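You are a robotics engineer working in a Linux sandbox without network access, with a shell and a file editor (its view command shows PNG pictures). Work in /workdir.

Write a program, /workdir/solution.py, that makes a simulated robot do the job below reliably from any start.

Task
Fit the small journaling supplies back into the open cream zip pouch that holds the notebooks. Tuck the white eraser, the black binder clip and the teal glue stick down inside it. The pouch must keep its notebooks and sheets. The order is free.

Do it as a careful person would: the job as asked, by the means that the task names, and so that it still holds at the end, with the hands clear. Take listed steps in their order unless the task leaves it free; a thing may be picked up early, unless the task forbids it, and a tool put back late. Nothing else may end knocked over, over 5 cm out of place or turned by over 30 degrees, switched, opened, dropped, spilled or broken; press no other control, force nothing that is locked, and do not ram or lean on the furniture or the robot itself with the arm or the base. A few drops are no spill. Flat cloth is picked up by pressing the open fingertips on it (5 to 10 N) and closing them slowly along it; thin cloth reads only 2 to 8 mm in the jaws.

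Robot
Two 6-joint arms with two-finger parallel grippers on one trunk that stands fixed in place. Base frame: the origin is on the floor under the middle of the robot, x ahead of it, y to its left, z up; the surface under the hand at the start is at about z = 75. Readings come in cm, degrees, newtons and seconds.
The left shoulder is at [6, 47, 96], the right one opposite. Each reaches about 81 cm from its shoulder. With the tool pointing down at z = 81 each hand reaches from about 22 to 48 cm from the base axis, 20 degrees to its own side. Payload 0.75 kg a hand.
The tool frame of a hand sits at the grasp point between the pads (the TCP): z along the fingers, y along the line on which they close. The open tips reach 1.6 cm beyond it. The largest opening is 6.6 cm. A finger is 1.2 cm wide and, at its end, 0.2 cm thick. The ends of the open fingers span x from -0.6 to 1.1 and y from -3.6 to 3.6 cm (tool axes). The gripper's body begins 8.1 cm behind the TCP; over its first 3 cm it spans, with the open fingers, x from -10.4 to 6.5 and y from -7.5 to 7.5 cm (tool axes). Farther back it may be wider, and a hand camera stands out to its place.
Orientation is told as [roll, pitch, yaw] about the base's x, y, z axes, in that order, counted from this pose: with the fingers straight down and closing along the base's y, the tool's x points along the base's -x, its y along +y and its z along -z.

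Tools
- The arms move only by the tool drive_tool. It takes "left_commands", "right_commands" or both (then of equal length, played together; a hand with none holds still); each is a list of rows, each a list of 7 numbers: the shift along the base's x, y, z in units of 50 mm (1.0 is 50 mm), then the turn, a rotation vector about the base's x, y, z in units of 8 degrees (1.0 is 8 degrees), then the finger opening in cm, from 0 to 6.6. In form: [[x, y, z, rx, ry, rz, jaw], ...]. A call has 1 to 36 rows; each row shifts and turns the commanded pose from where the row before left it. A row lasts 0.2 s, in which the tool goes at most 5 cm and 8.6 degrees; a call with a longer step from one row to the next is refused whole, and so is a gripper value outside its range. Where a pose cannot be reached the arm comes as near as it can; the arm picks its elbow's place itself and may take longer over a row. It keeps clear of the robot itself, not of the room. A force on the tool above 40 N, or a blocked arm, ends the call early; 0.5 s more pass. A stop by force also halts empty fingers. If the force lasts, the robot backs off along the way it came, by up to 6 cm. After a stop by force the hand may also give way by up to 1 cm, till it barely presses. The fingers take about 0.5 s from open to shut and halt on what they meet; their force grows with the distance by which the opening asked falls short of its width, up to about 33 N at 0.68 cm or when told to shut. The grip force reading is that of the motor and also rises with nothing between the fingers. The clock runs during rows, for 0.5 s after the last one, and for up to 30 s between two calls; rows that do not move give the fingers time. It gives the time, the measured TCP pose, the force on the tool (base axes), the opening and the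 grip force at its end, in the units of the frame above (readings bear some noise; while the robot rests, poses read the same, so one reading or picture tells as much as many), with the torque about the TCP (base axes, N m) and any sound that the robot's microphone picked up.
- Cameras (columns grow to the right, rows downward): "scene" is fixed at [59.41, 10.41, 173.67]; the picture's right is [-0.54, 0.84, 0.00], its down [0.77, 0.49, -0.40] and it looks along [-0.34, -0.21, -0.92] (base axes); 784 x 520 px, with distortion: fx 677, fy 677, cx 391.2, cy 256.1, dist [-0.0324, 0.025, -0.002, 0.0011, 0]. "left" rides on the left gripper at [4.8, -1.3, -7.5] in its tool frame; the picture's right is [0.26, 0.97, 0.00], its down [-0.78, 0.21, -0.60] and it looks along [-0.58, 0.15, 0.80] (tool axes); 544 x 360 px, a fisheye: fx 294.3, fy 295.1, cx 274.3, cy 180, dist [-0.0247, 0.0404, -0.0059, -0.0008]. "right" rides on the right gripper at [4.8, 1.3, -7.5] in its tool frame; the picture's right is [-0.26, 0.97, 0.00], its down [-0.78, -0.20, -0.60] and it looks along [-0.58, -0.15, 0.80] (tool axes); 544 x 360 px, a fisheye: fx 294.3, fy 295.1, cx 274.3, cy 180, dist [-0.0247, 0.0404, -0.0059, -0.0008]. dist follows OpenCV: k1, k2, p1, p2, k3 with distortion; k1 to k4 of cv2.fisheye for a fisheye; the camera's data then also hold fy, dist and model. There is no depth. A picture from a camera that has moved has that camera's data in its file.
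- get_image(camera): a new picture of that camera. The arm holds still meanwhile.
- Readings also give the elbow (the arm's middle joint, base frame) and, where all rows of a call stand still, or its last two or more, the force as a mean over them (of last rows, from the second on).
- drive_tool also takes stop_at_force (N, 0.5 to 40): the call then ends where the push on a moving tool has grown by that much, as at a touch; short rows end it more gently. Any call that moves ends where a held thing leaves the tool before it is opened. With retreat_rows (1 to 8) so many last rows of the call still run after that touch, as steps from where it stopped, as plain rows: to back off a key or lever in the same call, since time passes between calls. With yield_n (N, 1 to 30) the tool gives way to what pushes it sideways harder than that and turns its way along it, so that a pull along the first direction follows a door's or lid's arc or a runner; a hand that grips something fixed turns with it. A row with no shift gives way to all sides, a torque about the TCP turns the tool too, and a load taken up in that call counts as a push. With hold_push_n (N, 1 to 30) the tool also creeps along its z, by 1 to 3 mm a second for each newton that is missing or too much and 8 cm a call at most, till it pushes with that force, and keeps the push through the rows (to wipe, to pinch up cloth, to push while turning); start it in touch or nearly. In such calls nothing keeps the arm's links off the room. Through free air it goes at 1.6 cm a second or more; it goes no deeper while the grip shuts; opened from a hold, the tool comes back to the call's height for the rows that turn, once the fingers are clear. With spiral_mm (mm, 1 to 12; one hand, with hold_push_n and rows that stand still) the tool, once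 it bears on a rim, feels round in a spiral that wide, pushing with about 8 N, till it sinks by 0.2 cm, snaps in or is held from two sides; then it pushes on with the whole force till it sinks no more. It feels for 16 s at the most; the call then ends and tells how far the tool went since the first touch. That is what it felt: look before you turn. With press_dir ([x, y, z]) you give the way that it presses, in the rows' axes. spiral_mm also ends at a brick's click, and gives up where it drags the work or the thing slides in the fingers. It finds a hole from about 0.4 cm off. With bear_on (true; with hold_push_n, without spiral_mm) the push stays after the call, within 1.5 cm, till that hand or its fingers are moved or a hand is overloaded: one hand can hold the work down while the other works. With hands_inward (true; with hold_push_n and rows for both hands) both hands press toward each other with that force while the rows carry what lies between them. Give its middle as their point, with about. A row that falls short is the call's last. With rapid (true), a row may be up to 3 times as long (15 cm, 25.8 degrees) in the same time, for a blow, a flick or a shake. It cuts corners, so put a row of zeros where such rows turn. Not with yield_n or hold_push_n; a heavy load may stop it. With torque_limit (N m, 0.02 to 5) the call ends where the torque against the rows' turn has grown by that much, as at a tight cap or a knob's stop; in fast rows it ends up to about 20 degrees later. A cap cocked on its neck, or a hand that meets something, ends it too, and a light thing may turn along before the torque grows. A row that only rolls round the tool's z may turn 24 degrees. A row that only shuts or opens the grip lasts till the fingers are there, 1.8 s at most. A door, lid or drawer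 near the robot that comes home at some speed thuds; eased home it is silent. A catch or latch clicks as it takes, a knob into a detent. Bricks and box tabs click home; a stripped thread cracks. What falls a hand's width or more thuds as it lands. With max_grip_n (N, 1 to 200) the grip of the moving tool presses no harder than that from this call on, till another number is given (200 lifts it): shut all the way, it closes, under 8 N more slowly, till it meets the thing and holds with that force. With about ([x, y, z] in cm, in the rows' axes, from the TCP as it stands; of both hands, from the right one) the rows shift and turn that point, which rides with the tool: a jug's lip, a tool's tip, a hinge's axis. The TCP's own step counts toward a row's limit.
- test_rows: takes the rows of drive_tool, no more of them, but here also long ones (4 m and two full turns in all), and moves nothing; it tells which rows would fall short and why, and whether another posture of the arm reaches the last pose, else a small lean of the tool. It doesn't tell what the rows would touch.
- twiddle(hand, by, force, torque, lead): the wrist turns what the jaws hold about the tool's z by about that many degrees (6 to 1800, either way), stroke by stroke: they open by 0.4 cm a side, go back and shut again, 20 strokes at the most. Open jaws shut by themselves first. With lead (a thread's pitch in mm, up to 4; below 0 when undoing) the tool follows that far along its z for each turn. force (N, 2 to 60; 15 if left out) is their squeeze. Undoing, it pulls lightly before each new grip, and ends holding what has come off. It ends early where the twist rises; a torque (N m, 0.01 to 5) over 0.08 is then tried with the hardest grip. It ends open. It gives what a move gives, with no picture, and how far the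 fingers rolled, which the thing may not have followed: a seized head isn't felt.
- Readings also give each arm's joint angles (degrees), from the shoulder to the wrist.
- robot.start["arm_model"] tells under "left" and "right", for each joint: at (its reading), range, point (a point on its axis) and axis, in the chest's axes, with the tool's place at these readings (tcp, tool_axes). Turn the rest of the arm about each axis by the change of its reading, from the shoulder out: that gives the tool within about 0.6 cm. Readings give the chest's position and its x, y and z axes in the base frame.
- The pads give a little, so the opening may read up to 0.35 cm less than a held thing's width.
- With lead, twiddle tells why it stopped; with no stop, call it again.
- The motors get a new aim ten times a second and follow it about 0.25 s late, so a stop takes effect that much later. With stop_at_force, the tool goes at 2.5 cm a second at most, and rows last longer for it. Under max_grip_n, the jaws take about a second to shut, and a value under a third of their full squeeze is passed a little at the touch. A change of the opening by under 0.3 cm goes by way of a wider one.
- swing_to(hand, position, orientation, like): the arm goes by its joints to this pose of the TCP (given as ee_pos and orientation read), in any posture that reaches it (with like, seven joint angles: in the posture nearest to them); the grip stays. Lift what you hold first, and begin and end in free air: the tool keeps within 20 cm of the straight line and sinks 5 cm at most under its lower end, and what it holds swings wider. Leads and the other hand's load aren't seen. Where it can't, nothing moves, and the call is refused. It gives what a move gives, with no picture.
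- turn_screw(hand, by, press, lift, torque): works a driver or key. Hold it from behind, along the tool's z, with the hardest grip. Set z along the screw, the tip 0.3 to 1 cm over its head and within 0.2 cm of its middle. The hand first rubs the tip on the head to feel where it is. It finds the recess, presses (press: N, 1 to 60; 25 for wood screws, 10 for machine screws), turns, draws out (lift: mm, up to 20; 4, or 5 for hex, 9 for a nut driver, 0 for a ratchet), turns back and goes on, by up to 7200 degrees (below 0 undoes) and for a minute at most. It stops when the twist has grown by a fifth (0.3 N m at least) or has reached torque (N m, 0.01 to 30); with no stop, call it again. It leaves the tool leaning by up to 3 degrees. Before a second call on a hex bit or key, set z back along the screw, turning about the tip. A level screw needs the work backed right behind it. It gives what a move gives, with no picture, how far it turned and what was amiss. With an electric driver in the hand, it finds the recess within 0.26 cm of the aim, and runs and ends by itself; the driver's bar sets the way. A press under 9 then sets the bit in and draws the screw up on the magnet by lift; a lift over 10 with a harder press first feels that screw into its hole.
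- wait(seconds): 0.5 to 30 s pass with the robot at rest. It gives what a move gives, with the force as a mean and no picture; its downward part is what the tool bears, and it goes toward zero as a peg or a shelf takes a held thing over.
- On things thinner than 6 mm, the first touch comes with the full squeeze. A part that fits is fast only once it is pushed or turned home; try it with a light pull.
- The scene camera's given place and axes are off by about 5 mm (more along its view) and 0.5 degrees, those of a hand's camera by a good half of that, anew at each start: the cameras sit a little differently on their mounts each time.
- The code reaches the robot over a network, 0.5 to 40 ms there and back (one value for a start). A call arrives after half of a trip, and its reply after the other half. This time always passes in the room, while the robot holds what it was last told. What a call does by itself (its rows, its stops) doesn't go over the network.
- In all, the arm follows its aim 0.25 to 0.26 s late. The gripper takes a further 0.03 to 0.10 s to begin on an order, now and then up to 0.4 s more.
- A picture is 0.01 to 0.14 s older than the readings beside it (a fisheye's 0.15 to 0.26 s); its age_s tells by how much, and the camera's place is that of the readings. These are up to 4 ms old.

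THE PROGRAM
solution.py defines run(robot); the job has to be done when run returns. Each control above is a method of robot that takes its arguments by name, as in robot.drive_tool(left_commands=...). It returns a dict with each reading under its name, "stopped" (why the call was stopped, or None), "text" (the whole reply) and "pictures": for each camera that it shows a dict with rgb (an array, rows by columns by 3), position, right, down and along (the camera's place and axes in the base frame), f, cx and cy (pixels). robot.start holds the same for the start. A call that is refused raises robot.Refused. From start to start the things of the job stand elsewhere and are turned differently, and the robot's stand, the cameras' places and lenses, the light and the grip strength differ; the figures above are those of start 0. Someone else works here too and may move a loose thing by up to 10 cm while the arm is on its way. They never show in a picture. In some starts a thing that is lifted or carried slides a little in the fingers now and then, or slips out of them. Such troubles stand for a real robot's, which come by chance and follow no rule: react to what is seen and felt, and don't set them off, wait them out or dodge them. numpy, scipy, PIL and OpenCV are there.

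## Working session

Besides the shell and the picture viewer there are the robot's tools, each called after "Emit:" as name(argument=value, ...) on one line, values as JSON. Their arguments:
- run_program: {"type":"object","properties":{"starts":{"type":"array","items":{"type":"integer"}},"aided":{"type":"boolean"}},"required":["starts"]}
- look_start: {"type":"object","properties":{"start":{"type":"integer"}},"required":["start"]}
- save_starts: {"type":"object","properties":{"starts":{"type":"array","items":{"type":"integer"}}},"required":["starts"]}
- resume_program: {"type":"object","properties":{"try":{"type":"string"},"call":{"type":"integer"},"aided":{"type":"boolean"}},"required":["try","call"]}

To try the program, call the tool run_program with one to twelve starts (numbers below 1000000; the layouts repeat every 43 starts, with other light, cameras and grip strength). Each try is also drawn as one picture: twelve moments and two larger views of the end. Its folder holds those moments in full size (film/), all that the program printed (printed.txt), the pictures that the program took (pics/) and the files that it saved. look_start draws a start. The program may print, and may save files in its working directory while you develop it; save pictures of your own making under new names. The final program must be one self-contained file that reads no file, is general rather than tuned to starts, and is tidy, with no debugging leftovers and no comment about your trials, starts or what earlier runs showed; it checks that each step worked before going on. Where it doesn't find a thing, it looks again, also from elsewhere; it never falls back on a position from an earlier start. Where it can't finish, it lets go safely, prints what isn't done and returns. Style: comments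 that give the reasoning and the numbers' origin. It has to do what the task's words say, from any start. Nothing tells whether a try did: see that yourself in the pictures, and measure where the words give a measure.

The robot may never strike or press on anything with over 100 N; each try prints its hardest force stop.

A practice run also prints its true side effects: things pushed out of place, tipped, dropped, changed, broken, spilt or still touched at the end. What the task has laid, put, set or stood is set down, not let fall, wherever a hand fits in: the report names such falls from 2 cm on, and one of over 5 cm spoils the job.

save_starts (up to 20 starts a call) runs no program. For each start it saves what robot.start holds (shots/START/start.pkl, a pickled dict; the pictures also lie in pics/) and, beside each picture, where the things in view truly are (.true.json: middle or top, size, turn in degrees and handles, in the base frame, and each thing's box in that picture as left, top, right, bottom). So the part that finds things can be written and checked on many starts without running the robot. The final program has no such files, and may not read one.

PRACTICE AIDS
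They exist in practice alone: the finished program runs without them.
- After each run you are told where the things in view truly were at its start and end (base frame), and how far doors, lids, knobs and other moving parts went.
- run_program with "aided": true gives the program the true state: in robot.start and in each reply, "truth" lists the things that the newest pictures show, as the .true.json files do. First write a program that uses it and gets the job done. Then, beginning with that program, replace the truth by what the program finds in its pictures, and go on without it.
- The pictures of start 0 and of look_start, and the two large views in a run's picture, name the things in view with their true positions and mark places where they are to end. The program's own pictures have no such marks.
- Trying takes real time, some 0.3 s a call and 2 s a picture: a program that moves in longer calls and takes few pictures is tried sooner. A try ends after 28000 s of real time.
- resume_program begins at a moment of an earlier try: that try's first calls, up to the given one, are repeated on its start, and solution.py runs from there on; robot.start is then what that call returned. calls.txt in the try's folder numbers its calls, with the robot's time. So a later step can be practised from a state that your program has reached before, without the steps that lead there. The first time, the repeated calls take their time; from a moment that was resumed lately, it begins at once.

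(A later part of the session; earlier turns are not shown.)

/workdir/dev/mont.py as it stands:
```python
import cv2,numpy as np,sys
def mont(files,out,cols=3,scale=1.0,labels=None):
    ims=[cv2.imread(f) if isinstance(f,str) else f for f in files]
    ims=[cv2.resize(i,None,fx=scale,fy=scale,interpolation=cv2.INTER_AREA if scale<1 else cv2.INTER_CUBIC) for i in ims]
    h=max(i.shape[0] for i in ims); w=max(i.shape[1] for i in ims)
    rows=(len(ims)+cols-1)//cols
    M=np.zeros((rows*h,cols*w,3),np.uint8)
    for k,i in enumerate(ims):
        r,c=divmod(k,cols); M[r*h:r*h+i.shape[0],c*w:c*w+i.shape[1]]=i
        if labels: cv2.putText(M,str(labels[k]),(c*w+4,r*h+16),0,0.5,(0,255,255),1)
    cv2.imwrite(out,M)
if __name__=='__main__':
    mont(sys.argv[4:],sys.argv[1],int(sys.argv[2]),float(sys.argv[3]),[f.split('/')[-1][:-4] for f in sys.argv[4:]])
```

```bash
cd /workdir && cat parts/10_geometry.py parts/15_vision.py
```

```text
from copy import copy
from itertools import chain, product

import cv2
import numpy as np
from scipy.linalg import block_diag
from scipy.spatial import ConvexHull
from scipy.spatial.transform import Rotation

# ---------------------------------------------------------------- geometry (cm, degrees)

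AHEAD, LEFT, UP = np.eye(3)
FINGERS_DOWN = np.diag([-1.0, 1.0, -1.0])    # the tool's axes at orientation [0, 0, 0]
TABLE = 75.0


def turn(vector):
    """Rotation matrix of a rotation vector in degrees."""
    return cv2.Rodrigues(np.radians(np.asarray(vector, float)))[0]


def turn_between(old, new):
    return Rotation.from_matrix(new @ old.T).as_rotvec(degrees=True)


def level(heading):
    return turn(UP * heading) @ AHEAD


def bearing(vector):
    return np.degrees(np.arctan2(vector[1], vector[0]))


def wrap(angle):
    return (angle + 180) % 360 - 180


def at_height(point, z):
    return np.array([point[0], point[1], z])


def hand_axes(heading, tilt=0, camera_up=False):
    """Fingers leaning by tilt from straight down toward the heading, closing level.

    The hand's camera is then on the underside; half a roll brings it to the top."""
    return turn(UP * heading) @ turn(-LEFT * tilt) @ FINGERS_DOWN @ turn(UP * 180 * camera_up)


class Pose:
    """Where a rigid thing is: its origin and its axes (columns) in the base frame."""

    def __init__(self, origin, axes):
        self.origin, self.axes = np.asarray(origin, float), axes

    @classmethod
    def upright(cls, origin, heading):
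        return cls(origin, turn(UP * heading))

    @property
    def heading(self):
        return bearing(self.axes[:, 0])

    def place(self, points):
        return np.asarray(points, float) @ self.axes.T + self.origin

    def local(self, points):
        return (np.asarray(points, float) - self.origin) @ self.axes

    def inverse(self):
        return Pose(self.local(np.zeros(3)), self.axes.T)

    def shifted(self, shift):
        return Pose(self.origin + shift, self.axes)

    def __matmul__(self, other):
        return Pose(self.place(other.origin), self.axes @ other.axes)


def alike(one, other, distance, angle):
    return np.linalg.norm(one.origin - other.origin) < distance and np.linalg.norm(turn_between(one.axes, other.axes)) < angle


def grid_points(xs, ys, zs):
    return np.array([(x, y, z) for x in xs for y in ys for z in zs], float)


class Block:
    """An upright box that the hand has to keep clear of."""

    def __init__(self, pose, low, high):
        self.pose, self.low, self.high = pose, np.array(low, float), np.array(high, float)

    def distance(self, points):
        local = self.pose.local(points)
        outside = np.maximum(self.low - local, local - self.high)
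        return (np.linalg.norm(np.maximum(outside, 0), axis=-1) + np.minimum(outside.max(-1), 0)).min()


# The plate that carries the two arms, as the scene camera shows it.
PLATFORM = Block(Pose.upright([0, 0, 0], 0), [-25, -62, 0], [17, 62, 83.3])



# ---------------------------------------------------------------- seeing

# What sets a surface off from its surroundings, as weights on the logarithms of red, green and
# blue. Only differences across an edge are used, so exposure and colour cast drop out. The wooden
# table is richer in red than in blue by a logarithm of about 0.4, in light and in shade alike;
# white, black and steel are not. Glossy black mirrors the wood, so its darkness has to count too.
GREY, BLACK, PALE = np.array([[-4, 0, 4], [-4.5, -0.5, 3.5], [-1.5, 0, 3.5]])
TEAL, YELLOW, PLAIN = np.array([[-2, 2, 0], [1.5, 1.5, -3], [0, 0, 0]])


class Picture:
    """A picture with its camera's model. A hand's own fingers and load are blanked out."""

    def __init__(self, shot, blanks=()):
        u, _, v = np.linalg.svd(np.transpose([shot["right"], shot["down"], shot["along"]]))
        self.camera = Pose(shot["position"], u @ v)
        self.focal, self.centre = np.array([shot["f"], shot["fy"]]), np.array([shot["cx"], shot["cy"]])
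        self.lens, self.fisheye = np.array(shot["dist"], float), shot["model"] == "fisheye"
        self.rgb = np.asarray(shot["rgb"], np.float32)
        self.free = np.ones(self.rgb.shape[:2], np.float32)
        for corners in blanks:
            hull = cv2.convexHull(np.int32(self.pixels(corners)))
            cv2.fillConvexPoly(self.free, hull, 0)
            cv2.polylines(self.free, [hull], True, 0, 16)    # the camera's mount is some 3 mm off
        self.layers = {}

    def unmasked(self):
        whole = copy(self)
        whole.free, whole.layers = np.ones_like(self.free), {}
        return whole

    def pixels(self, points):
        x, y, z = np.moveaxis(self.camera.local(points), -1, 0)
        k = self.lens
        if self.fisheye:
            radius = np.hypot(x, y) + 1e-9
            angle = np.minimum(np.arctan2(radius, z), 1.5)
            scale = angle * np.polyval([*k[::-1], 1], angle ** 2) / radius
            return np.stack([x * scale, y * scale], -1) * self.focal + self.centre
        x, y = x / z, y / z
        r2 = x * x + y * y
        scale = np.polyval([k[4], k[1], k[0], 1], r2) + 2 * (k[2] * y + k[3] * x)
        return np.stack([x * scale + k[3] * r2, y * scale + k[2] * r2], -1) * self.focal + self.centre

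    def pixels_per_cm(self, point):
        return self.focal[0] / np.linalg.norm(point - self.camera.origin)

    def layer(self, blur):
        """At this blur: the log colours, and each edge's sharpness with its doubled direction."""
        if blur not in self.layers:
            smooth = cv2.GaussianBlur(self.rgb, (0, 0), blur)
            down, right = np.gradient(smooth, axis=(0, 1))
            energy = (right ** 2 + down ** 2).sum(2) + 1e-6
            # Measured against the steepest slope nearby, an edge peaks at 1 whatever its contrast.
            # The floor, a slope of 1 to 4 grey levels across the blur, keeps grain and wood figure out.
            floor = 3 * ((0.7 + smooth.mean(2) / 85) / blur) ** 2
            window = cv2.getStructuringElement(cv2.MORPH_ELLIPSE, (2 * round(2 * blur + 1) + 1,) * 2)
            scale = self.free / (cv2.dilate(energy, window) + floor)
            edges = np.dstack([(right ** 2 - down ** 2).sum(2) * scale, 2 * (right * down).sum(2) * scale, self.free])
            self.layers[blur] = np.log(smooth + 12), edges
        return self.layers[blur]

    def probe(self, outline, origins, axes, blur, reach=0.15):
        """Per pose and outline point: how sharp an edge runs along it and how well the tone steps
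        across it (both -1 to 1), the colour reach cm inside, whether it is in view, and its length."""
        colours, edges = self.layer(blur)
        points, steps, tones = outline
        at, ahead = (self.pixels(origins[:, None] + p @ axes.transpose(0, 2, 1)) for p in (points, points + steps))
        length = np.linalg.norm(ahead - at, axis=-1) + 1e-9
        inward = (ahead - at)[..., ::-1] * [1, -1] / length[..., None]
        edge = sample(edges, at)
        sharp = edge[..., 0] * (inward[..., 0] ** 2 - inward[..., 1] ** 2) + edge[..., 1] * 2 * inward.prod(-1)
        inward *= max(1.5 * blur + 0.5, reach * self.pixels_per_cm(origins[0]))
        inside, outside = sample(colours, at + inward), sample(colours, at - inward)
        return sharp, np.tanh(((inside - outside) * tones).sum(-1)), inside, edge[..., 2], length

    def support(self, outline, origins, axes, blur):
        """Per pose and outline point: its support (-1 to 1), whether it is in view, and its length."""
        sharp, contrast, _, in_view, length = self.probe(outline, origins, axes, blur)
        return np.where(outline[2].any(1), 0.65 * sharp + 0.35 * contrast * in_view, sharp), in_view, length


def sample(image, pixels):
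    return cv2.remap(image, np.float32(pixels), None, cv2.INTER_LINEAR)


class Solid:
    """A convex part of a thing, of one tone."""

    def __init__(self, corners, tone):
        hull = ConvexHull(corners)
        self.planes, self.tone = hull.equations, tone
        # Each edge once per face it bounds, running anticlockwise as seen from outside that face.
        ends, faces = [], []
        for face, (triangle, neighbours) in enumerate(zip(hull.points[hull.simplices], hull.neighbors)):
            sense = int(np.sign(np.cross(triangle[1] - triangle[0], triangle[2] - triangle[0]) @ self.planes[face, :3]))
            ends += [[triangle[(k + sense) % 3], triangle[(k - sense) % 3]] for k in range(3)]
            faces += [[face, neighbour] for neighbour in neighbours]
        self.ends, self.faces = np.array(ends), np.array(faces)
        normals = self.planes[self.faces, :3]
        self.creases = ((normals[:, 0] * normals[:, 1]).sum(1) < 0.65) & (self.faces[:, 0] < self.faces[:, 1])

    def contour(self, eye):
        front = (self.planes @ [*eye, 1] > 0)[self.faces]
        return ([(start, end, self.tone, 1) for start, end in self.ends[front[:, 0] & ~front[:, 1]]]
                + [(start, end, PLAIN, 0.7) for start, end in self.ends[front.all(1) & self.creases]])

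    def hides(self, points, eye):
        normals = self.planes[:, :3].T
        rate = (eye - points) @ normals + 1e-9
        crossing = -(points @ normals + self.planes[:, 3] + 0.04) / rate
        return np.where(rate < 0, crossing, 0).max(1) < np.where(rate > 0, crossing, 1).min(1)


def polyline(points, tone, weight=1):
    """Fixed lines of a shape; seen from above, the toned surface lies to their left."""
    points = np.array(points, float)
    return [(start, end, tone, weight) for start, end in zip(points, points[1:])]


class Shape:
    """What a thing looks like: the contours of its solids, and fixed lines.

    bends are the ways in which a soft thing yields: functions that tell how far each point moves."""

    def __init__(self, solids=(), lines=(), bends=()):
        self.solids, self.lines, self.bends = solids, list(lines), bends

    def bent(self, outline, amounts):
        points, steps, tones = outline
        return points + sum(amount[:, None, None] * bend(points) for amount, bend in zip(amounts.T, self.bends)), steps, tones

    def outline(self, eye, count):
        """Points spread evenly over the lines as seen from eye, with their directions and tones."""
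        lines = self.lines + [line for solid in self.solids for line in solid.contour(eye)]
        starts, ends, tones, weights = map(np.array, zip(*lines))
        lengths = weights * np.linalg.norm(np.cross(ends - starts, eye - starts), axis=1) / ((eye - starts) ** 2).sum(1)
        totals = np.cumsum([0, *lengths])
        place = np.interp((np.arange(count) + 0.5) / count * totals[-1], totals, np.arange(len(totals)))
        line = place.astype(int)
        steps = (ends - starts)[line]
        points = starts[line] + steps * (place - line)[:, None]
        shown = ~np.any([np.zeros(count, bool), *(solid.hides(points, eye) for solid in self.solids)], 0)
        return points[shown], 0.02 * (steps / lengths[line, None] * weights[line, None] * totals[-1] / count)[shown], tones[line][shown]


class Sighting:
    """A shape at a pose in a picture.

    quality is the mean support for its outline. Clutter often matches two or three sides of a
    thing, so relief tells how the weakest quarter of its first solid's outline stands out."""

    def __init__(self, picture, shape, pose, amounts):
        outline = shape.bent(shape.outline(pose.local(picture.camera.origin), 160), amounts[None])
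        view = outline, pose.origin[None], pose.axes[None], max(0.8, round(0.04 * picture.pixels_per_cm(pose.origin)))
        support, in_view, _ = picture.support(*view)
        self.pose, self.in_view, self.amounts = pose, in_view.mean(), amounts
        self.quality, self.relief = support.mean() / max(self.in_view, 0.3), 0
        if shape.solids:
            tone = shape.solids[0].tone
            own = (outline[2] == tone).all(1) & (in_view > 0.5)
            contrast, colours = (values[own] for values in picture.probe(*view, 0.35)[1:3])
            # Teal stands out from wood as grey does. On its own scale it reads 0.65 or more, grey 0.2 at most.
            right_colour = (colours @ TEAL > 0.5) == np.array_equal(tone, TEAL)
            self.relief = np.sort([0, *contrast * right_colour])[:own.sum() // 4 + 1].mean()


def fit(picture, shape, guess, shifts, turns, effort=3000):
    """The pose near guess whose outline the picture supports best.

    shifts and turns are rows of vectors (cm, degrees): the ways in which the guess may be wrong,
    each as long as its standard deviation. A swarm of poses is drawn from them and then bred,
    on a less and less blurred picture."""
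    ways = block_diag(shifts, turns, np.eye(len(shape.bends)))
    random = np.random.default_rng(0)
    swarm = random.normal(size=(effort, len(ways))) * random.uniform(0.3, 1.3, (effort, 1))
    scale = picture.pixels_per_cm(guess.origin)
    # A step of 1 cm, of 20 degrees or of 2 bends moves an outline by about 1 cm.
    stride = np.minimum(1 / np.linalg.norm(ways / np.repeat([1, 20, 2], [3, 3, len(shape.bends)]), axis=1), 2)
    best = guess
    for width in np.geomspace(0.3, 0.02, 14):
        blur = max(0.8, round(width * scale * 0.6))
        change = swarm @ ways
        origins = guess.origin + change[:, :3]
        axes = Rotation.from_rotvec(change[:, 3:6], degrees=True).as_matrix() @ guess.axes
        outline = shape.outline(best.local(picture.camera.origin), 48 if width > 0.2 else 110)
        support, in_view, length = picture.support(shape.bent(outline, change[:, 6:]), origins, axes, blur)
        # Summed by length, so that matching all of a thing beats matching one face of it.
        merit = ((support - 0.15 * in_view) * length).sum(1) / np.median(length.sum(1))
        order = np.argsort(0.006 * (swarm ** 2).sum(1) - merit)[:24]
        best = Pose(origins[order[0]], axes[order[0]])
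        parent, one, other = swarm[order[random.integers(24, size=(3, effort // 10))]]
        swarm = np.vstack([swarm[order], parent + 0.6 * (one - other) + random.normal(size=parent.shape) * width * stride * 0.7])
    return Sighting(picture, shape, best, change[order[0], 6:])


def proposals(picture, shape, rest, count):
    """The likeliest poses on the whole table for a thing that rests like the pose rest.

    The picture is redrawn as seen from above, and the thing's outline slid over it at each heading."""
    cell, span = 0.3, 40
    points, steps, tones = shape.outline(rest.local(rest.origin + 300 * UP), 150)
    points, steps = rest.place(points)[tones.any(1)], steps[tones.any(1)] @ rest.axes.T
    tones = tones[tones.any(1)]
    middle = at_height(points.mean(0), 0)
    rest, points = rest.shifted(-middle), points - middle
    ground = np.stack(np.meshgrid(np.arange(18, 85, cell), np.arange(-58, 68, cell), [np.median(points[:, 2])]), -1)[:, :, 0]
    pixels = picture.pixels(ground)
    colours = cv2.GaussianBlur(sample(picture.layer(0.8)[0], pixels), (0, 0), 0.8)
    in_view = cv2.erode(sample(picture.free, pixels), np.ones((5, 5)))
    slopes = {}
    for tone in np.unique(tones, axis=0):
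        slope = np.float32(np.gradient(colours @ tone, axis=(1, 0)))
        slopes[tuple(tone)] = slope * in_view / np.sqrt((slope ** 2).sum(0) + 0.3 ** 2)
    headings, scores = np.arange(0, 360, 10), []
    for heading in headings:
        cells = np.round((points @ turn(UP * heading).T)[:, 1::-1] / cell).astype(int) + span
        inward = steps @ turn(UP * (heading + 90)).T / np.linalg.norm(steps, axis=1, keepdims=True)
        score = 0
        for tone, slope in slopes.items():
            for axis in (0, 1):
                kernel = np.zeros((2 * span + 1,) * 2, np.float32)
                np.add.at(kernel, tuple(cells.T), inward[:, axis] * (tones == tone).all(1))
                score = score + cv2.filter2D(slope[axis], -1, kernel, borderType=cv2.BORDER_CONSTANT)
        scores.append(score)
    best = np.max(scores, 0)
    peaks = np.argwhere(best == cv2.dilate(best, np.ones((17, 17))))
    peaks = sorted(map(tuple, peaks), key=lambda peak: -best[peak])[:count]
    # Which end is which often shows only in details that this coarse match leaves out.
    return [[Pose.upright(at_height(ground[peak], 0), headings[np.argmax([score[peak] for score in scores])] + flip) @ rest
             for flip in (0, 180)] for peak in peaks]


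def refit(picture, shape, guess, across, depth, tilt, spin, effort=3000):
    """A fit whose doubts lie across and along the line of sight, in tilt, and about the vertical."""
    ray = guess.origin - picture.camera.origin
    sight = np.linalg.svd([ray])[2]
    return fit(picture, shape, guess, sight * [[depth], [across], [across]], np.diag([tilt, tilt, spin]), effort)


def search(picture, shape, rest, count, effort=700):
    """Sightings all over the table, the best first. A hand's camera may point 2 to 6 degrees off."""
    depth, tilt = (1.0, 2.0) if picture.fisheye else (0.1, 0.1)
    found = [max((refit(picture, shape, guess, 0.5, depth, tilt, 8, effort) for guess in guesses), key=lambda seen: seen.quality)
             for guesses in proposals(picture, shape, rest, count)]
    return sorted(found, key=lambda seen: -seen.quality)
```

```bash
cd /workdir && cat dev/tail.py; cat dev/lib.py; cat dev/tucklog.sh; cat dev/drag.py; ls dev; ls runs/022_start15 runs/022_start15/film
```

```text
# ======== development logging (not part of the solution)
import builtins, pickle, time as _time
_LOG=open('log.txt','w'); _REC=[]; _S={'n':0,'truth':{},'pic':None,'job':None}
def log(*a): builtins.print(*a,file=_LOG,flush=True)
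def print(*a): builtins.print(*a); log('!!',*a)
_NAMES={id(GLUE_SHAPE):'glue stick',id(ERASER_SHAPE):'eraser',id(CLIP_SHAPE):'binder clip',id(POUCH_SHAPE):'canvas zip pouch'}
def _pp(p): return (p.origin.copy(),p.axes.copy())
def _tpouch():
    t=_S['truth'].get('canvas zip pouch')
    if t:
        k=np.array(t['corners']); P=Pose.upright(at_height(t['centre'],0),bearing(k[0]-k[1]+k[3]-k[2]))
        if 'TP' not in _S or np.linalg.norm(P.origin-_S['TP'].origin)>1.2: _S['TP']=P; log('  true pouch',P.origin.round(1),round(P.heading))
        return _S['TP']
def _where(n):
    t=_S['now'].get(n); P=_tpouch()
    return '' if not(t and P) else f"{n[:2]}{P.local(t['centre']).round(1)} t{t.get('tilt')} {t.get('foot_top_z')}"
class _Robot:
    def __init__(s,r): s.r=r; s.start=r.start; s.Refused=r.Refused; s.t=0
    def drive_tool(s,**k):
        _S['n']+=1; o=s.r.drive_tool(**k); s.t=o['time_s']
        h='left' if 'left_commands' in k else 'right'; a=[a for a in _S['job'].arms if a.name==h][0]
        _REC.append(dict(kind='drive',n=_S['n'],who=[__import__('sys')._getframe(i).f_code.co_name for i in (2,3,4,5)],rows=len(k[h+'_commands']),cmd=a.commanded.origin.copy(),pos=np.array(o[h+'_ee_pos']),force=np.array(o[h+'_contact_force']),gap=o[h+'_finger_gap'],stop=o['stopped']))
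        if o['stopped']: log('STOP',_S['n'],o['stopped'])
        return o
    def get_image(s,camera):
        _S['n']+=1; o=s.r.get_image(camera=camera); _S['pic']=f"{_S['n']:03d}_{camera}"
        _S['now']={t['name']:t for t in o.get('truth',[])}; _S['truth'].update(_S['now'])
        arm=[a for a in _S['job'].arms if a.name==camera]
        _REC.append(dict(kind='pic',pic=_S['pic'],truth=_S['now'],gap=arm[0].gap if arm else None,tool=_pp(arm[0].pose) if arm else None,load=(arm[0].load.supply.name,_pp(arm[0].load.pose)) if arm and arm[0].load else None,pouch=_pp(_S['job'].pouch) if _S['job'].pouch else None)); return o
_pinit=Picture.__init__
def _pi(s,*a): _pinit(s,*a); s.name=_S['pic']
Picture.__init__=_pi
_search,_fit=search,fit; _depth=[0]
def search(picture,shape,rest,count,*a):
    _depth[0]+=1; r=_search(picture,shape,rest,count,*a); _depth[0]-=1; n=_NAMES[id(shape)]; t=_S['now'].get(n)
    _REC.append(dict(kind='search',pic=picture.name,name=n,rest=_pp(rest),found=[(_pp(x.pose),x.quality,x.in_view) for x in r]))
    return r
def fit(picture,shape,guess,shifts,turns,effort=3000):
    r=_fit(picture,shape,guess,shifts,turns,effort)
    if not _depth[0]:
        n=_NAMES[id(shape)]; who=__import__('sys')._getframe(1).f_code.co_name; who=__import__('sys')._getframe(2).f_code.co_name if who=='refit' else who
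        _REC.append(dict(kind='fit',who=who,pic=picture.name,name=n,guess=_pp(guess),shifts=shifts,turns=turns,effort=effort,pose=_pp(r.pose),q=r.quality,v=r.in_view))
        log(f'  {picture.name} {who} {n[:2]} q{r.quality:.2f} r{r.relief:.2f} v{r.in_view:.2f} d{guess.local(r.pose.origin).round(1)} w{(turn_between(guess.axes,r.pose.axes)@guess.axes).round()}')
    return r
def _wrap(cls,name,before=None,after=None):
    f=getattr(cls,name)
    def g(s,*a,**k):
        if before: before(s,*a,**k)
        r=f(s,*a,**k)
        if after: after(r,s,*a,**k)
        return r
    setattr(cls,name,g)
def _cand(r,s,picture,supply):
    t=_S['now'].get(supply.name)
    log(f'  {picture.name} cand {supply.name[:2]}',' '.join(f"{x.quality:.2f}/{x.relief:.2f}@{x.pose.origin[:2].round().astype(int)}"+('*' if t and np.linalg.norm((x.pose.origin-t['centre'])[:2])<4 else '') for x in r[:3]), f"true {t['centre']} {t['yaw']}" if t and supply is _S.get('sup') else '')
_wrap(Job,'candidates',after=_cand)
_wrap(Job,'locate',before=lambda s,sup:(_S.update(sup=sup),log(f'== {sup.name} t={s.robot.t}')),after=lambda r,s,sup:log('  located',r.origin.round(1),round(r.heading)))
_wrap(Job,'take',before=lambda s,sup,p,a,g:log(f'take {a.name} hd{bearing(g.pose.axes[:,2]):.0f} tilt{np.degrees(np.arccos(-g.pose.axes[2,2])):.0f} open{g.opening:.1f} cost{g.cost:.1f} comfort{s.comfort(a,g):.0f} q{a.inverse(g.pose).round()}'),
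      after=lambda r,s,sup,p,a,g:log(f'  taken gap {a.gap} foot{a.load.foot.round(1)} tilt{a.load.tilt:.0f}'))
_wrap(Job,'set_down',before=lambda s,a,g:log('set_down',g.origin.round()))
_wrap(Job,'plan_move',before=lambda *a:_S.update(c=_time.process_time()),after=lambda r,*a:log('  plan_move',bool(r),round(_time.process_time()-_S['c'],1),'s'))
def _sp(r,s,a):
    _S['P']=r[1]; log(f'tuck {a.name} q{a.q.round()} tilt{a.load.tilt:.0f} foot{a.load.foot.round(1)}'); _S['in']=a; _state(a,False)
def _state(a,look=True):
    if not a.load or not _S['truth'] and not _S.get('P'): return
    if look and _S['truth']: a.look()
    L=a.load; P=_S['P']; T=a.pose@L.pose
    log(f"   believed centre{(P.local(T.origin)+RIM*UP).round(1)} foot{(P.local(a.pose.place(L.foot))+RIM*UP).round(1)} | {_where(L.supply.name)} "+(' '.join(f"{m[:2]}{_tpouch().local(_S['now'][m]['centre'])[1]:.1f}" for m in ('kraft card','grey notebook','yellow notebook') if m in _S['now']) if _tpouch() else ''))
_wrap(Job,'sight_pouch',after=_sp)
_wrap(Arm,'settle',after=lambda r,a,*x,**k:_S.get('in') is a and _state(a))
_wrap(Arm,'line',after=lambda r,a,*x,**k:k.get('give') and (log('   sink',r),_S.get('in') is a and _state(a)))
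def _done(r,s,a):
    _S['in']=None
    if _S['truth']: a.look(); log('  END',' | '.join(filter(None,map(_where,('glue stick','eraser','binder clip')))),_S['truth']['canvas zip pouch']['centre'])
_wrap(Job,'tuck',after=_done)
_wrap(Job,'sinks',after=lambda r,s,a:log('   gone',r,a.gap))
_wrap(Job,'recover',before=lambda s:_S.update({'in':None}))
_wrap(Job,'__init__',after=lambda r,s,robot:_S.update(job=s))
_run=run
def run(robot):
    _S['now']={}
    try: _run(_Robot(robot))
    finally: pickle.dump(_REC,open('rec.pkl','wb')); log('cpu',round(_time.process_time()))
import glob,json,pickle,sys,time
sys.path.insert(0,'/workdir/dev')
for _f in sorted(glob.glob('/workdir/parts/*.py')): exec(compile(open(_f).read(),_f,'exec'))
from mont import mont
from cam import truths
def shot(path):
    p=json.load(open(path+'.json')); p['rgb']=cv2.imread(path+'.png')[...,::-1].copy(); return p
def tool_of(sh,side):
    "tool pose from the camera's pose"
    r=np.array([.26*side,.97,0]); d=np.array([-.78,.205*side,-.6]); a=np.array([-.58,.15*side,.8])
    u,_,v=np.linalg.svd(np.array([r,d,a]).T); mount=Pose([4.83,-1.28*side,-7.54],u@v)
    u,_,v=np.linalg.svd(np.transpose([sh['right'],sh['down'],sh['along']])); return Pose(sh['position'],u@v)@mount.inverse()
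def pic(path,gap=None):
    sh=shot(path)
    if 'scene' in path or gap is None: return Picture(sh)
    T=tool_of(sh,1 if 'left' in path else -1); F=finger_points(gap)
    P=Picture(sh,[T.place(F[F[:,1]*s>0]) for s in (-1,1)]); P.tool=T; return P
def draw(P,shape,pose,size,out=300,also=(),centre=None,text=''):
    c=pose.origin if centre is None else centre
    a,b=P.pixels(c); k=P.pixels_per_cm(c)*size/out
    im=cv2.warpAffine(np.uint8(P.rgb[...,::-1]),np.array([[k,0,a-out/2*k],[0,k,b-out/2*k]]),(out,out),flags=cv2.INTER_CUBIC|cv2.WARP_INVERSE_MAP)
    for p,col in [*((q,(255,128,0)) for q in also),(pose,(0,255,0))]:
        pts=shape.outline(p.local(P.camera.origin),90 if size<16 else 160)[0]
        for u in (P.pixels(p.place(pts))-[a,b])/k+out/2: cv2.circle(im,tuple(np.int32(u*16)),14,col,-1,cv2.LINE_AA,4)
    cv2.putText(im,text,(3,out-5),0,.45,(0,255,255),1)
    return im
def true_pose(t):
    n=t['name']
    if n=='glue stick': return Pose(t['centre'],turn(LEFT*90))
    if n=='canvas zip pouch':
        k=np.array(t['corners']); return Pose.upright(at_height(t['centre'],75),bearing(k[0]-k[1]+k[3]-k[2]))
    return Pose.upright(t['centre'],t['yaw']+(90 if n=='binder clip' else 0))
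SH={'glue stick':GLUE_SHAPE,'eraser':ERASER_SHAPE,'binder clip':CLIP_SHAPE,'canvas zip pouch':POUCH_SHAPE}
SUP={s.name:s for s in (GLUE,ERASER,CLIP)}
class Run:
    def __init__(s,name):
        s.name=name; s.R=pickle.load(open(f'/workdir/runs/{name}/rec.pkl','rb'))
        fs=sorted((f[:-4] for f in glob.glob(f'/workdir/runs/{name}/pics/*.png') if not f.split('/')[-1].startswith('000')),key=lambda f:int(f.split('/')[-1].split('_')[0]))
        s.pics={r['pic']:dict(r,path=f) for r,f in zip([r for r in s.R if r['kind']=='pic'],fs)}
        s.fits=[r for r in s.R if r['kind']=='fit']
    def pic(s,n):
        r=s.pics[n]; sh=shot(r['path'])
        if r['tool'] is None: return Picture(sh)
        T=Pose(*r['tool']); P=Picture(sh,[T.place(p) for p in finger_solids(r['gap'])]); P.tool=T; return P
def show(ims,cols,scale=1.0): mont(ims,'/workdir/view/m.png',min(cols,len(ims)),scale)
def whole(run,k,fits=True):
    P=run.pic(k); im=np.uint8(P.rgb[...,::-1]).copy(); c,_=cv2.findContours(np.uint8(P.free==0),cv2.RETR_LIST,1); cv2.drawContours(im,c,-1,(0,120,0),1)
    for n,t in run.pics[k]['truth'].items():
        if n in SUP: cv2.circle(im,np.int32(P.pixels(np.array(t['centre']))),3,(0,0,255))
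    def dr(n,p,col):
        p=Pose(*p)
        for u in P.pixels(p.place(SH[n].outline(p.local(P.camera.origin),120 if 'pouch' in n else 50)[0])): cv2.circle(im,tuple(np.int32(u*16)),12,col,-1,cv2.LINE_AA,4)
    for r in run.R:
        if r.get('pic')==k and r['kind']=='fit': dr(r['name'],r['pose'],(0,255,0))
        if r.get('pic')==k and r['kind']=='search' and 'pouch' not in r['name']:
            for p,q,v in r['found'][:3]: dr(r['name'],p,(0,255,255))
    cv2.putText(im,run.name[4:]+' '+k,(3,15),0,.5,(0,255,255)); return im
# tucklog.sh RUN ITEM(gl|er|bi)
awk -v it="$2" '/^==/{on=(substr($2,1,2)==it)} on&&(/sight_pouch|^tuck|believed|sink|END|!!|STOP|check_load/)' /workdir/runs/$1/log.txt | sed -E 's/believed centre\[[^]]*\] //; s/ +/ /g; s/\[ /[/g; s/ (gr|ye)-?[0-9.]+//g' | awk '/sink/{printf "%s>", ($2=="True"?"FREE":"hit"); next} {print}' | cut -c1-150
exec(open('/workdir/dev/lib.py').read())
it=sys.argv[1]
for n in sys.argv[2:]:
    run=Run(n); ks=list(run.pics); L=[i for i,k in enumerate(ks) if run.pics[k]['load'] and run.pics[k]['load'][0][:2]==it]
    if not L: continue
    name=run.pics[ks[L[-1]]]['load'][0]
    TP=true_pose(next(p['truth']['canvas zip pouch'] for p in run.pics.values() if 'canvas zip pouch' in p['truth'])); out=n[4:]+' '+ks[L[-1]][4]
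    for i in range(L[-1]-2,L[-1]+2):
        T=run.pics[ks[i]]['truth']; p=T.get('canvas zip pouch'); g=T.get(name)
        if g and p: out+=f" | {TP.local(g['centre'])[0]:.1f},{TP.local(g['centre'])[1]:.1f},{g['foot_top_z'][0]} t{g['tilt']} P{p['centre'][2]} {TP.local(p['corners'])[:,0].min():.1f}"
    print(out)
if 0: print(p)
aid.py
base.py
both.sh
cam.py
clipshape.py
drag.py
exp1.py
exp2.py
exp3.py
exp4.py
exp5.py
exp6.py
exp_head.py
fake.py
index.pkl
index.py
inner.py
lag.py
lag2.py
lag3.py
last.sh
lib.py
modes.py
mont.py
pics.py
reach.py
rim3d.py
rimobs.pkl
sc.py
show.py
slips.py
sub.py
t_clip.py
t_false.py
t_ident.py
t_identplot.py
t_identshow.py
t_look.py
t_low.py
t_mask.py
t_plan.py
t_pouch.py
t_pscene.py
t_scene.py
tail.py
truths.py
tuckerr.py
tucklog.sh
tuckpics.py
runs/022_start15:
calls.txt
film
film.png
log.txt
pics
printed.txt
rec.pkl
solution.py

runs/022_start15/film:
00_0s.png
01_41s.png
02_76s.png
03_103s.png
04_143s.png
05_195s.png
06_259s.png
07_336s.png
08_435s.png
09_493s.png
10_551s.png
11_602s.png
```

```bash
cd /workdir && cut -c1-190 runs/022_start15/log.txt | head -90
```

```text
== glue stick t=0
  003_scene cand gl  true [48.4, 8.3, 79.8] -70.0
  006_left cand gl 0.62/0.22@[48  9]* true [48.4, 8.3, 79.8] -70.0
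  009_left cand gl 0.64/0.78@[49  9]* true [48.4, 8.3, 79.8] -70.0
  009_left cand er  
  009_left cand bi 0.38/0.77@[ 40 -27]* 
  003_scene sharpened bi q0.39 r0.70 v1.00 d[ 1.4  2.2 -0. ] w[ 0.  0. -3.]
  003_scene sharpened gl q0.57 r0.00 v1.00 d[ 0.  -0.7 -0.9] w[-1.  0.  0.]
  located [48.9  9.1 79.8] 0
take left hd-110 tilt50 open6.6 cost0.0 comfort35 q[26. 51. 67. 55. 68. 72.]
  013_left take gl q0.56 r0.06 v1.00 d[-0.3 -0.6 -0.8] w[-3.  2.  1.]
  015_left take gl q0.63 r0.21 v1.00 d[-0.1 -0.   0.1] w[ 0.  0. -0.]
  017_left take gl q0.59 r0.00 v1.00 d[-0.1 -0.1  0.2] w[ 0. -0. -1.]
  taken gap 2.25 foot[-6.8  0.   5.8] tilt50
  023_left check_load gl q0.61 r0.13 v1.00 d[ 0.1  0.2 -0. ] w[-1.  2.  1.]
  023_left sight_pouch ca q0.68 r0.00 v0.60 d[-0.1 -0.2 -0.5] w[-0.  1.  2.]
  025_left sight_pouch ca q0.64 r0.00 v1.00 d[-0.2 -0.   0.5] w[-1. -1.  0.]
tuck left q[ 21.  33.  68.  45.  47. 117.] tilt50 foot[-6.9  0.3  5.7]
  true pouch [62.1 -0.5  0. ] -8
   believed centre[-3.2 15.1 95.5] foot[-3.4 15.  90.7] | gl[-4.  14.8 95.2] t2 [90.3, 100.1] gr-1.5 ye-0.0
  027_left check_load gl q0.63 r0.06 v1.00 d[-0.1  0.   0. ] w[ 0.  0. -0.]
   sink False
   believed centre[-4.7  0.3 91.6] foot[-4.9  0.1 86.8] | gl[-5.4 -0.2 91.3] t2 [86.4, 96.2] kr-2.7 gr-1.6 ye-0.1
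   believed centre[-4.4  0.5 92.2] foot[-4.6  0.3 87.3] | gl[-5.   0.  91.9] t1 [87.0, 96.8] kr-2.7 gr-1.5 ye-0.0
   believed centre[-7.1  0.3 92. ] foot[-7.2  0.2 87.2] | gl[-7.6 -0.2 91.7] t1 [86.9, 96.6] kr-2.7 gr-1.5 ye-0.0
   sink False
   believed centre[-7.   0.3 91. ] foot[-7.1  0.2 86.2] | gl[-7.7 -0.  90.7] t1 [85.9, 95.6] kr-2.6 gr-1.5 ye0.1
   believed centre[-6.9  0.4 91.3] foot[-7.1  0.4 86.5] | gl[-7.6 -0.  91. ] t0 [86.1, 95.9] kr-2.7 gr-1.5 ye-0.0
   believed centre[-8.2  0.3 91.5] foot[-8.3  0.2 86.7] | gl[-8.9 -0.1 91.2] t0 [86.3, 96.1] kr-2.6 gr-1.5 ye-0.0
   sink True
   believed centre[-8.2  0.6 88.5] foot[-8.4  0.5 83.6] | gl[-8.9  0.2 88.1] t0 [83.3, 93.0] kr-2.6 gr-1.5 ye-0.0
   sink True
   believed centre[-7.7  0.6 84. ] foot[-7.8  0.5 79.2] | gl[-8.3  0.4 83.7] t0 [78.8, 88.5] kr-2.7 gr-1.5 ye-0.1
   gone True 1.35
  END gl[-8.3  0.2 80.9] t0 [76.1, 85.8] | er[-26.8  -9.4  75.6] t0 [75.0, 76.2] | bi[-20.6 -29.   75.8] t0 [75.0, 76.7] [62.0, -0.5, 80.7]
  077_scene find_pouch ca q0.48 r0.00 v0.99 d[-0.2 -0.1 -0. ] w[-0. -0.  0.]
== eraser t=95.5
  078_scene find_pouch ca q0.48 r0.00 v0.99 d[ 0.  0. -0.] w[-0. -0.  0.]
  078_scene cand er 0.55/0.37@[34 -6]* true [34.3, -6.3, 75.6] -84.0
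  081_right cand er 0.55/0.78@[33 -5]* true [34.3, -6.3, 75.6] -84.0
  081_right cand bi  
  078_scene sharpened er q0.55 r0.37 v1.00 d[-1.2 -0.9  0. ] w[0. 0. 6.]
  located [33.6 -6.4 75.6] 90
take right hd90 tilt38 open6.0 cost0.0 comfort35 q[  43.   33.  114.   81.   27. -120.]
  084_right take er q0.55 r0.81 v1.00 d[-0.4 -2.2  1. ] w[ 1. -2. -2.]
  086_right take er q0.63 r0.68 v1.00 d[ 0.1 -0.1  0. ] w[-2.  0.  1.]
  088_right take er q0.54 r0.40 v1.00 d[-0.3  0.2 -0.2] w[-0. -0. -0.]
  taken gap 2.1 foot[-4.  -0.   4.9] tilt52
  095_right check_load er q0.35 r-0.05 v1.00 d[ 0.1  0.  -0.6] w[-0.  4.  1.]
  095_right sight_pouch ca q0.43 r0.00 v0.94 d[0.1 0.2 0.9] w[ 1.  1. -3.]
tuck right q[ 29.  33.  75.  49.  38. 114.] tilt52 foot[-4.  -0.   4.9]
   believed centre[-4.  -8.  92.5] foot[-4.  -8.1 89.4] | er[-5.3 -6.6 91.4] t93 [88.2, 94.5] kr-2.6 gr-1.5 ye-0.1
  097_right check_load er q0.32 r-0.17 v1.00 d[ 0.1  0.2 -0.1] w[-0.  4. -0.]
   sink False
   believed centre[ 0.7 -0.3 90.2] foot[ 0.7 -0.3 87.1] | er[-0.2  1.1 89. ] t94 [85.8, 92.2] kr-2.5 gr-1.3 ye0.1
   believed centre[ 0.9 -0.6 91.8] foot[ 1.  -0.6 88.7] | er[ 0.2  0.7 90.6] t93 [87.4, 93.8] kr-2.6 gr-1.5 ye-0.0
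   believed centre[ 0.7 -3.4 90.3] foot[ 0.7 -3.4 87.2] | er[-0.2 -1.9 89. ] t93 [85.8, 92.2] kr-3.3 gr-2.2 ye-0.8
   sink True
  true pouch [62.1  0.8  0. ] -5
   believed centre[ 0.6 -3.4 87.9] foot[ 0.6 -3.4 84.8] | er[-0.2 -1.5 87.8] t134 [85.1, 90.5] kr-2.5 gr-1.3 ye0.3
   sink True
   believed centre[ 0.8 -3.5 86.5] foot[ 0.8 -3.5 83.4] | er[ 0.2 -1.1 87. ] t148 [84.9, 89.2] kr-2.2 gr-0.8 ye0.8
   gone True 1.17
  true pouch [63.1  7.5  0. ] -7
  END gl[-8.   1.9 76.4] t90 [75.2, 77.7] | er[-1.6 21.4 75.6] t0 [75.0, 76.2] | bi[-20.7 -37.   75.8] t0 [75.0, 76.7] [63.1, 7.5, 77.8]
  130_scene find_pouch ca q0.06 r0.00 v0.98 d[ 0.2 -0.3 -0.1] w[-0.  0. -1.]
  134_left find_pouch ca q-0.02 r0.00 v0.86 d[ 0.1 -0.1  0.1] w[-0. -0.  0.]
  138_right find_pouch ca q0.09 r0.00 v0.77 d[-0.4  0.4  0.4] w[-0.  0.  1.]
  142_left find_pouch ca q0.11 r0.00 v0.75 d[-0.   0.1 -0.3] w[0. 0. 2.]
  146_right find_pouch ca q0.00 r0.00 v0.00 d[-0. -0. -0.] w[0. 0. 0.]
  150_left find_pouch ca q0.00 r0.00 v0.00 d[ 0.  0. -0.] w[0. 0. 0.]
!! eraser: the pouch is not to be seen
== eraser t=211.1
  152_scene find_pouch ca q0.00 r0.00 v0.98 d[0.3 0.5 0. ] w[ 0. -0. -1.]
  155_right find_pouch ca q-0.05 r0.00 v0.85 d[0.  0.6 0.2] w[0. 0. 0.]
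  158_right find_pouch ca q-0.01 r0.00 v0.07 d[-0.  -0.1 -0.1] w[-0. -0.  0.]
  162_left find_pouch ca q0.03 r0.00 v0.63 d[ 0.2 -0.2  0.5] w[-0.  0.  1.]
  166_right find_pouch ca q0.00 r0.00 v0.00 d[-0. -0. -0.] w[0. 0. 0.]
  170_left find_pouch ca q0.00 r0.00 v0.00 d[ 0.  0. -0.] w[0. 0. 0.]
!! eraser: the pouch is not to be seen
== binder clip t=259.6
  172_scene find_pouch ca q0.02 r0.00 v0.99 d[ 0.1 -0.2 -0. ] w[-0.  0. -1.]
  175_left find_pouch ca q-0.07 r0.00 v0.87 d[0.1 0.1 0. ] w[-0.  0.  1.]
  179_right find_pouch ca q0.04 r0.00 v0.78 d[-0.3  0.4  0.6] w[-0.  0. -1.]
  183_left find_pouch ca q0.05 r0.00 v0.69 d[ 0.4 -0.   0.4] w[ 0.  0. -1.]
  187_right find_pouch ca q0.00 r0.00 v0.00 d[-0. -0. -0.] w[0. 0. 0.]
  191_left find_pouch ca q0.00 r0.00 v0.00 d[ 0.  0. -0.] w[0. 0. 0.]
!! binder clip: the pouch is not to be seen
== binder clip t=313.1
  193_scene find_pouch ca q0.01 r0.00 v0.99 d[ 0.1 -0.3 -0. ] w[-0.  0. -1.]
```

```bash
cd /workdir && cut -c1-190 runs/022_start18/log.txt | head -60
```

```text
== glue stick t=0
  003_scene cand gl 0.60/0.73@[52 24]* true [51.7, 25.0, 79.8] 134.0
  006_left cand gl 0.68/0.68@[52 23]* true [51.7, 25.0, 79.8] 134.0
  006_left cand er  
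  006_left cand bi 0.50/0.71@[ 39 -28] 
  003_scene sharpened bi q0.10 r-0.05 v1.00 d[-0.3  0.7  0. ] w[ 0.  0. -5.]
  003_scene sharpened gl q0.59 r0.73 v1.00 d[-0.   1.3  0.6] w[ 1.  0. -0.]
  located [52.4 24.3 79.8] 0
take left hd0 tilt50 open6.6 cost0.0 comfort35 q[ 36.  28. 112. -98.  27. -55.]
  009_left take gl q0.78 r0.87 v1.00 d[ 0.2  0.6 -2.1] w[1. 0. 0.]
  011_left take gl q0.78 r0.85 v1.00 d[ 0.3  0.3 -0.4] w[-1.  3. -7.]
  013_left take gl q0.79 r0.80 v1.00 d[-0.1  0.5  0.2] w[2. 0. 0.]
  taken gap 2.24 foot[-6.7 -0.   5.5] tilt50
  021_left check_load gl q0.64 r0.38 v1.00 d[-0.1  0.3  0. ] w[ 0. -0. -1.]
  021_left sight_pouch ca q0.56 r0.00 v0.73 d[ 0.8 -0.6  0.6] w[-1.  2.  4.]
  023_left sight_pouch ca q0.62 r0.00 v1.00 d[0.1 1.1 1.6] w[-1. -0.  2.]
tuck left q[ 24.  38.  60.  41.  48. 122.] tilt50 foot[-6.6 -0.2  5.4]
  true pouch [62.1 -0.5  0. ] -8
   believed centre[-3.2 12.7 93.8] foot[-3.3 12.6 88.9] | gl[-2.8 11.9 94.1] t4 [89.2, 99.1] gr-1.5 ye-0.0
  025_left check_load gl q0.58 r0.35 v1.00 d[ 0.  0. -0.] w[ 1. -0. -0.]
   sink True
  true pouch [62.5  2.3  0. ] -8
   believed centre[-4.7  0.8 88.4] foot[-4.8  0.7 83.6] | gl[-4.3 -2.1 89. ] t14 [83.9, 94.1] kr-3.6 gr-1.4 ye0.6
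!! glue stick: the notebooks are not to be felt
  043_left check_load gl q0.51 r0.15 v1.00 d[-0.1 -0.1  0.1] w[ 0.  1. -1.]
  043_left sight_pouch ca q0.04 r0.00 v0.49 d[-0.5  1.5 -1.3] w[0. 0. 1.]
  045_left sight_pouch ca q0.11 r0.00 v0.81 d[-0.1  0.8 -0.5] w[-0.  1.  0.]
  046_scene find_pouch ca q0.12 r0.00 v1.00 d[-0.3 -0.2 -0.1] w[-0.  0.  0.]
  050_right find_pouch ca q0.10 r0.00 v0.82 d[0.1 0.5 0.2] w[ 0.  0. -0.]
  054_right find_pouch ca q0.11 r0.00 v0.88 d[-0.1  0.1  0.1] w[-0. -0.  0.]
  057_right find_pouch ca q0.00 r0.00 v0.00 d[-0. -0. -0.] w[0. 0. 0.]
!! glue stick: the pouch is not to be seen
  061_left check_load gl q0.51 r0.15 v1.00 d[ 0.1 -0.  -0. ] w[ 0.  0. -0.]
  061_left sight_pouch ca q-0.03 r0.00 v0.48 d[-1.1  0.6 -1. ] w[-0.  1.  1.]
  063_left sight_pouch ca q-0.02 r0.00 v0.83 d[-0.5  0.7 -0.9] w[ 0.  0. -2.]
  064_scene find_pouch ca q0.08 r0.00 v1.00 d[-0.2  0.3  0. ] w[-0.  0. -0.]
  068_right find_pouch ca q-0.01 r0.00 v0.82 d[0.  0.3 0.1] w[-0. -0. -1.]
  071_right find_pouch ca q0.03 r0.00 v0.16 d[-0.1 -0.1 -0.1] w[0. 0. 0.]
  074_right find_pouch ca q0.00 r0.00 v0.00 d[-0. -0. -0.] w[0. 0. 0.]
!! glue stick: the pouch is not to be seen
set_down [50. 26. 83.]
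   sink False
== eraser t=152.9
  089_scene find_pouch ca q-0.00 r0.00 v1.00 d[-0.2 -0.1 -0. ] w[ 0.  0. -0.]
  092_left find_pouch ca q-0.01 r0.00 v0.86 d[ 0. -0.  0.] w[ 0. -0. -1.]
  096_right find_pouch ca q-0.03 r0.00 v0.18 d[0.1 0.1 0.1] w[-0. -0. -0.]
  100_left find_pouch ca q-0.00 r0.00 v0.15 d[ 0.1 -0.1  0.2] w[0. 0. 1.]
  104_right find_pouch ca q0.00 r0.00 v0.00 d[-0. -0. -0.] w[0. 0. 0.]
  108_left find_pouch ca q0.00 r0.00 v0.00 d[ 0.  0. -0.] w[0. 0. 0.]
!! eraser: the pouch is not to be seen
== eraser t=218.4
  110_scene find_pouch ca q0.07 r0.00 v1.00 d[-0.2 -0.1 -0. ] w[0. 0. 2.]
  113_right find_pouch ca q0.01 r0.00 v0.84 d[-0.1 -0.1 -0.1] w[-0.  0. -1.]
  116_right find_pouch ca q0.05 r0.00 v0.86 d[0.2 0.5 1. ] w[ 0. -0.  1.]
  120_left find_pouch ca q-0.01 r0.00 v0.70 d[ 0.3 -0.1  0.5] w[-0.  0.  1.]
  124_right find_pouch ca q0.00 r0.00 v0.00 d[-0. -0. -0.] w[0. 0. 0.]
  128_left find_pouch ca q0.00 r0.00 v0.00 d[ 0.  0. -0.] w[0. 0. 0.]
!! eraser: the pouch is not to be seen
== binder clip t=267.6
  130_scene find_pouch ca q-0.04 r0.00 v1.00 d[-0.3 -0.  -0.1] w[ 0.  0. -0.]
```

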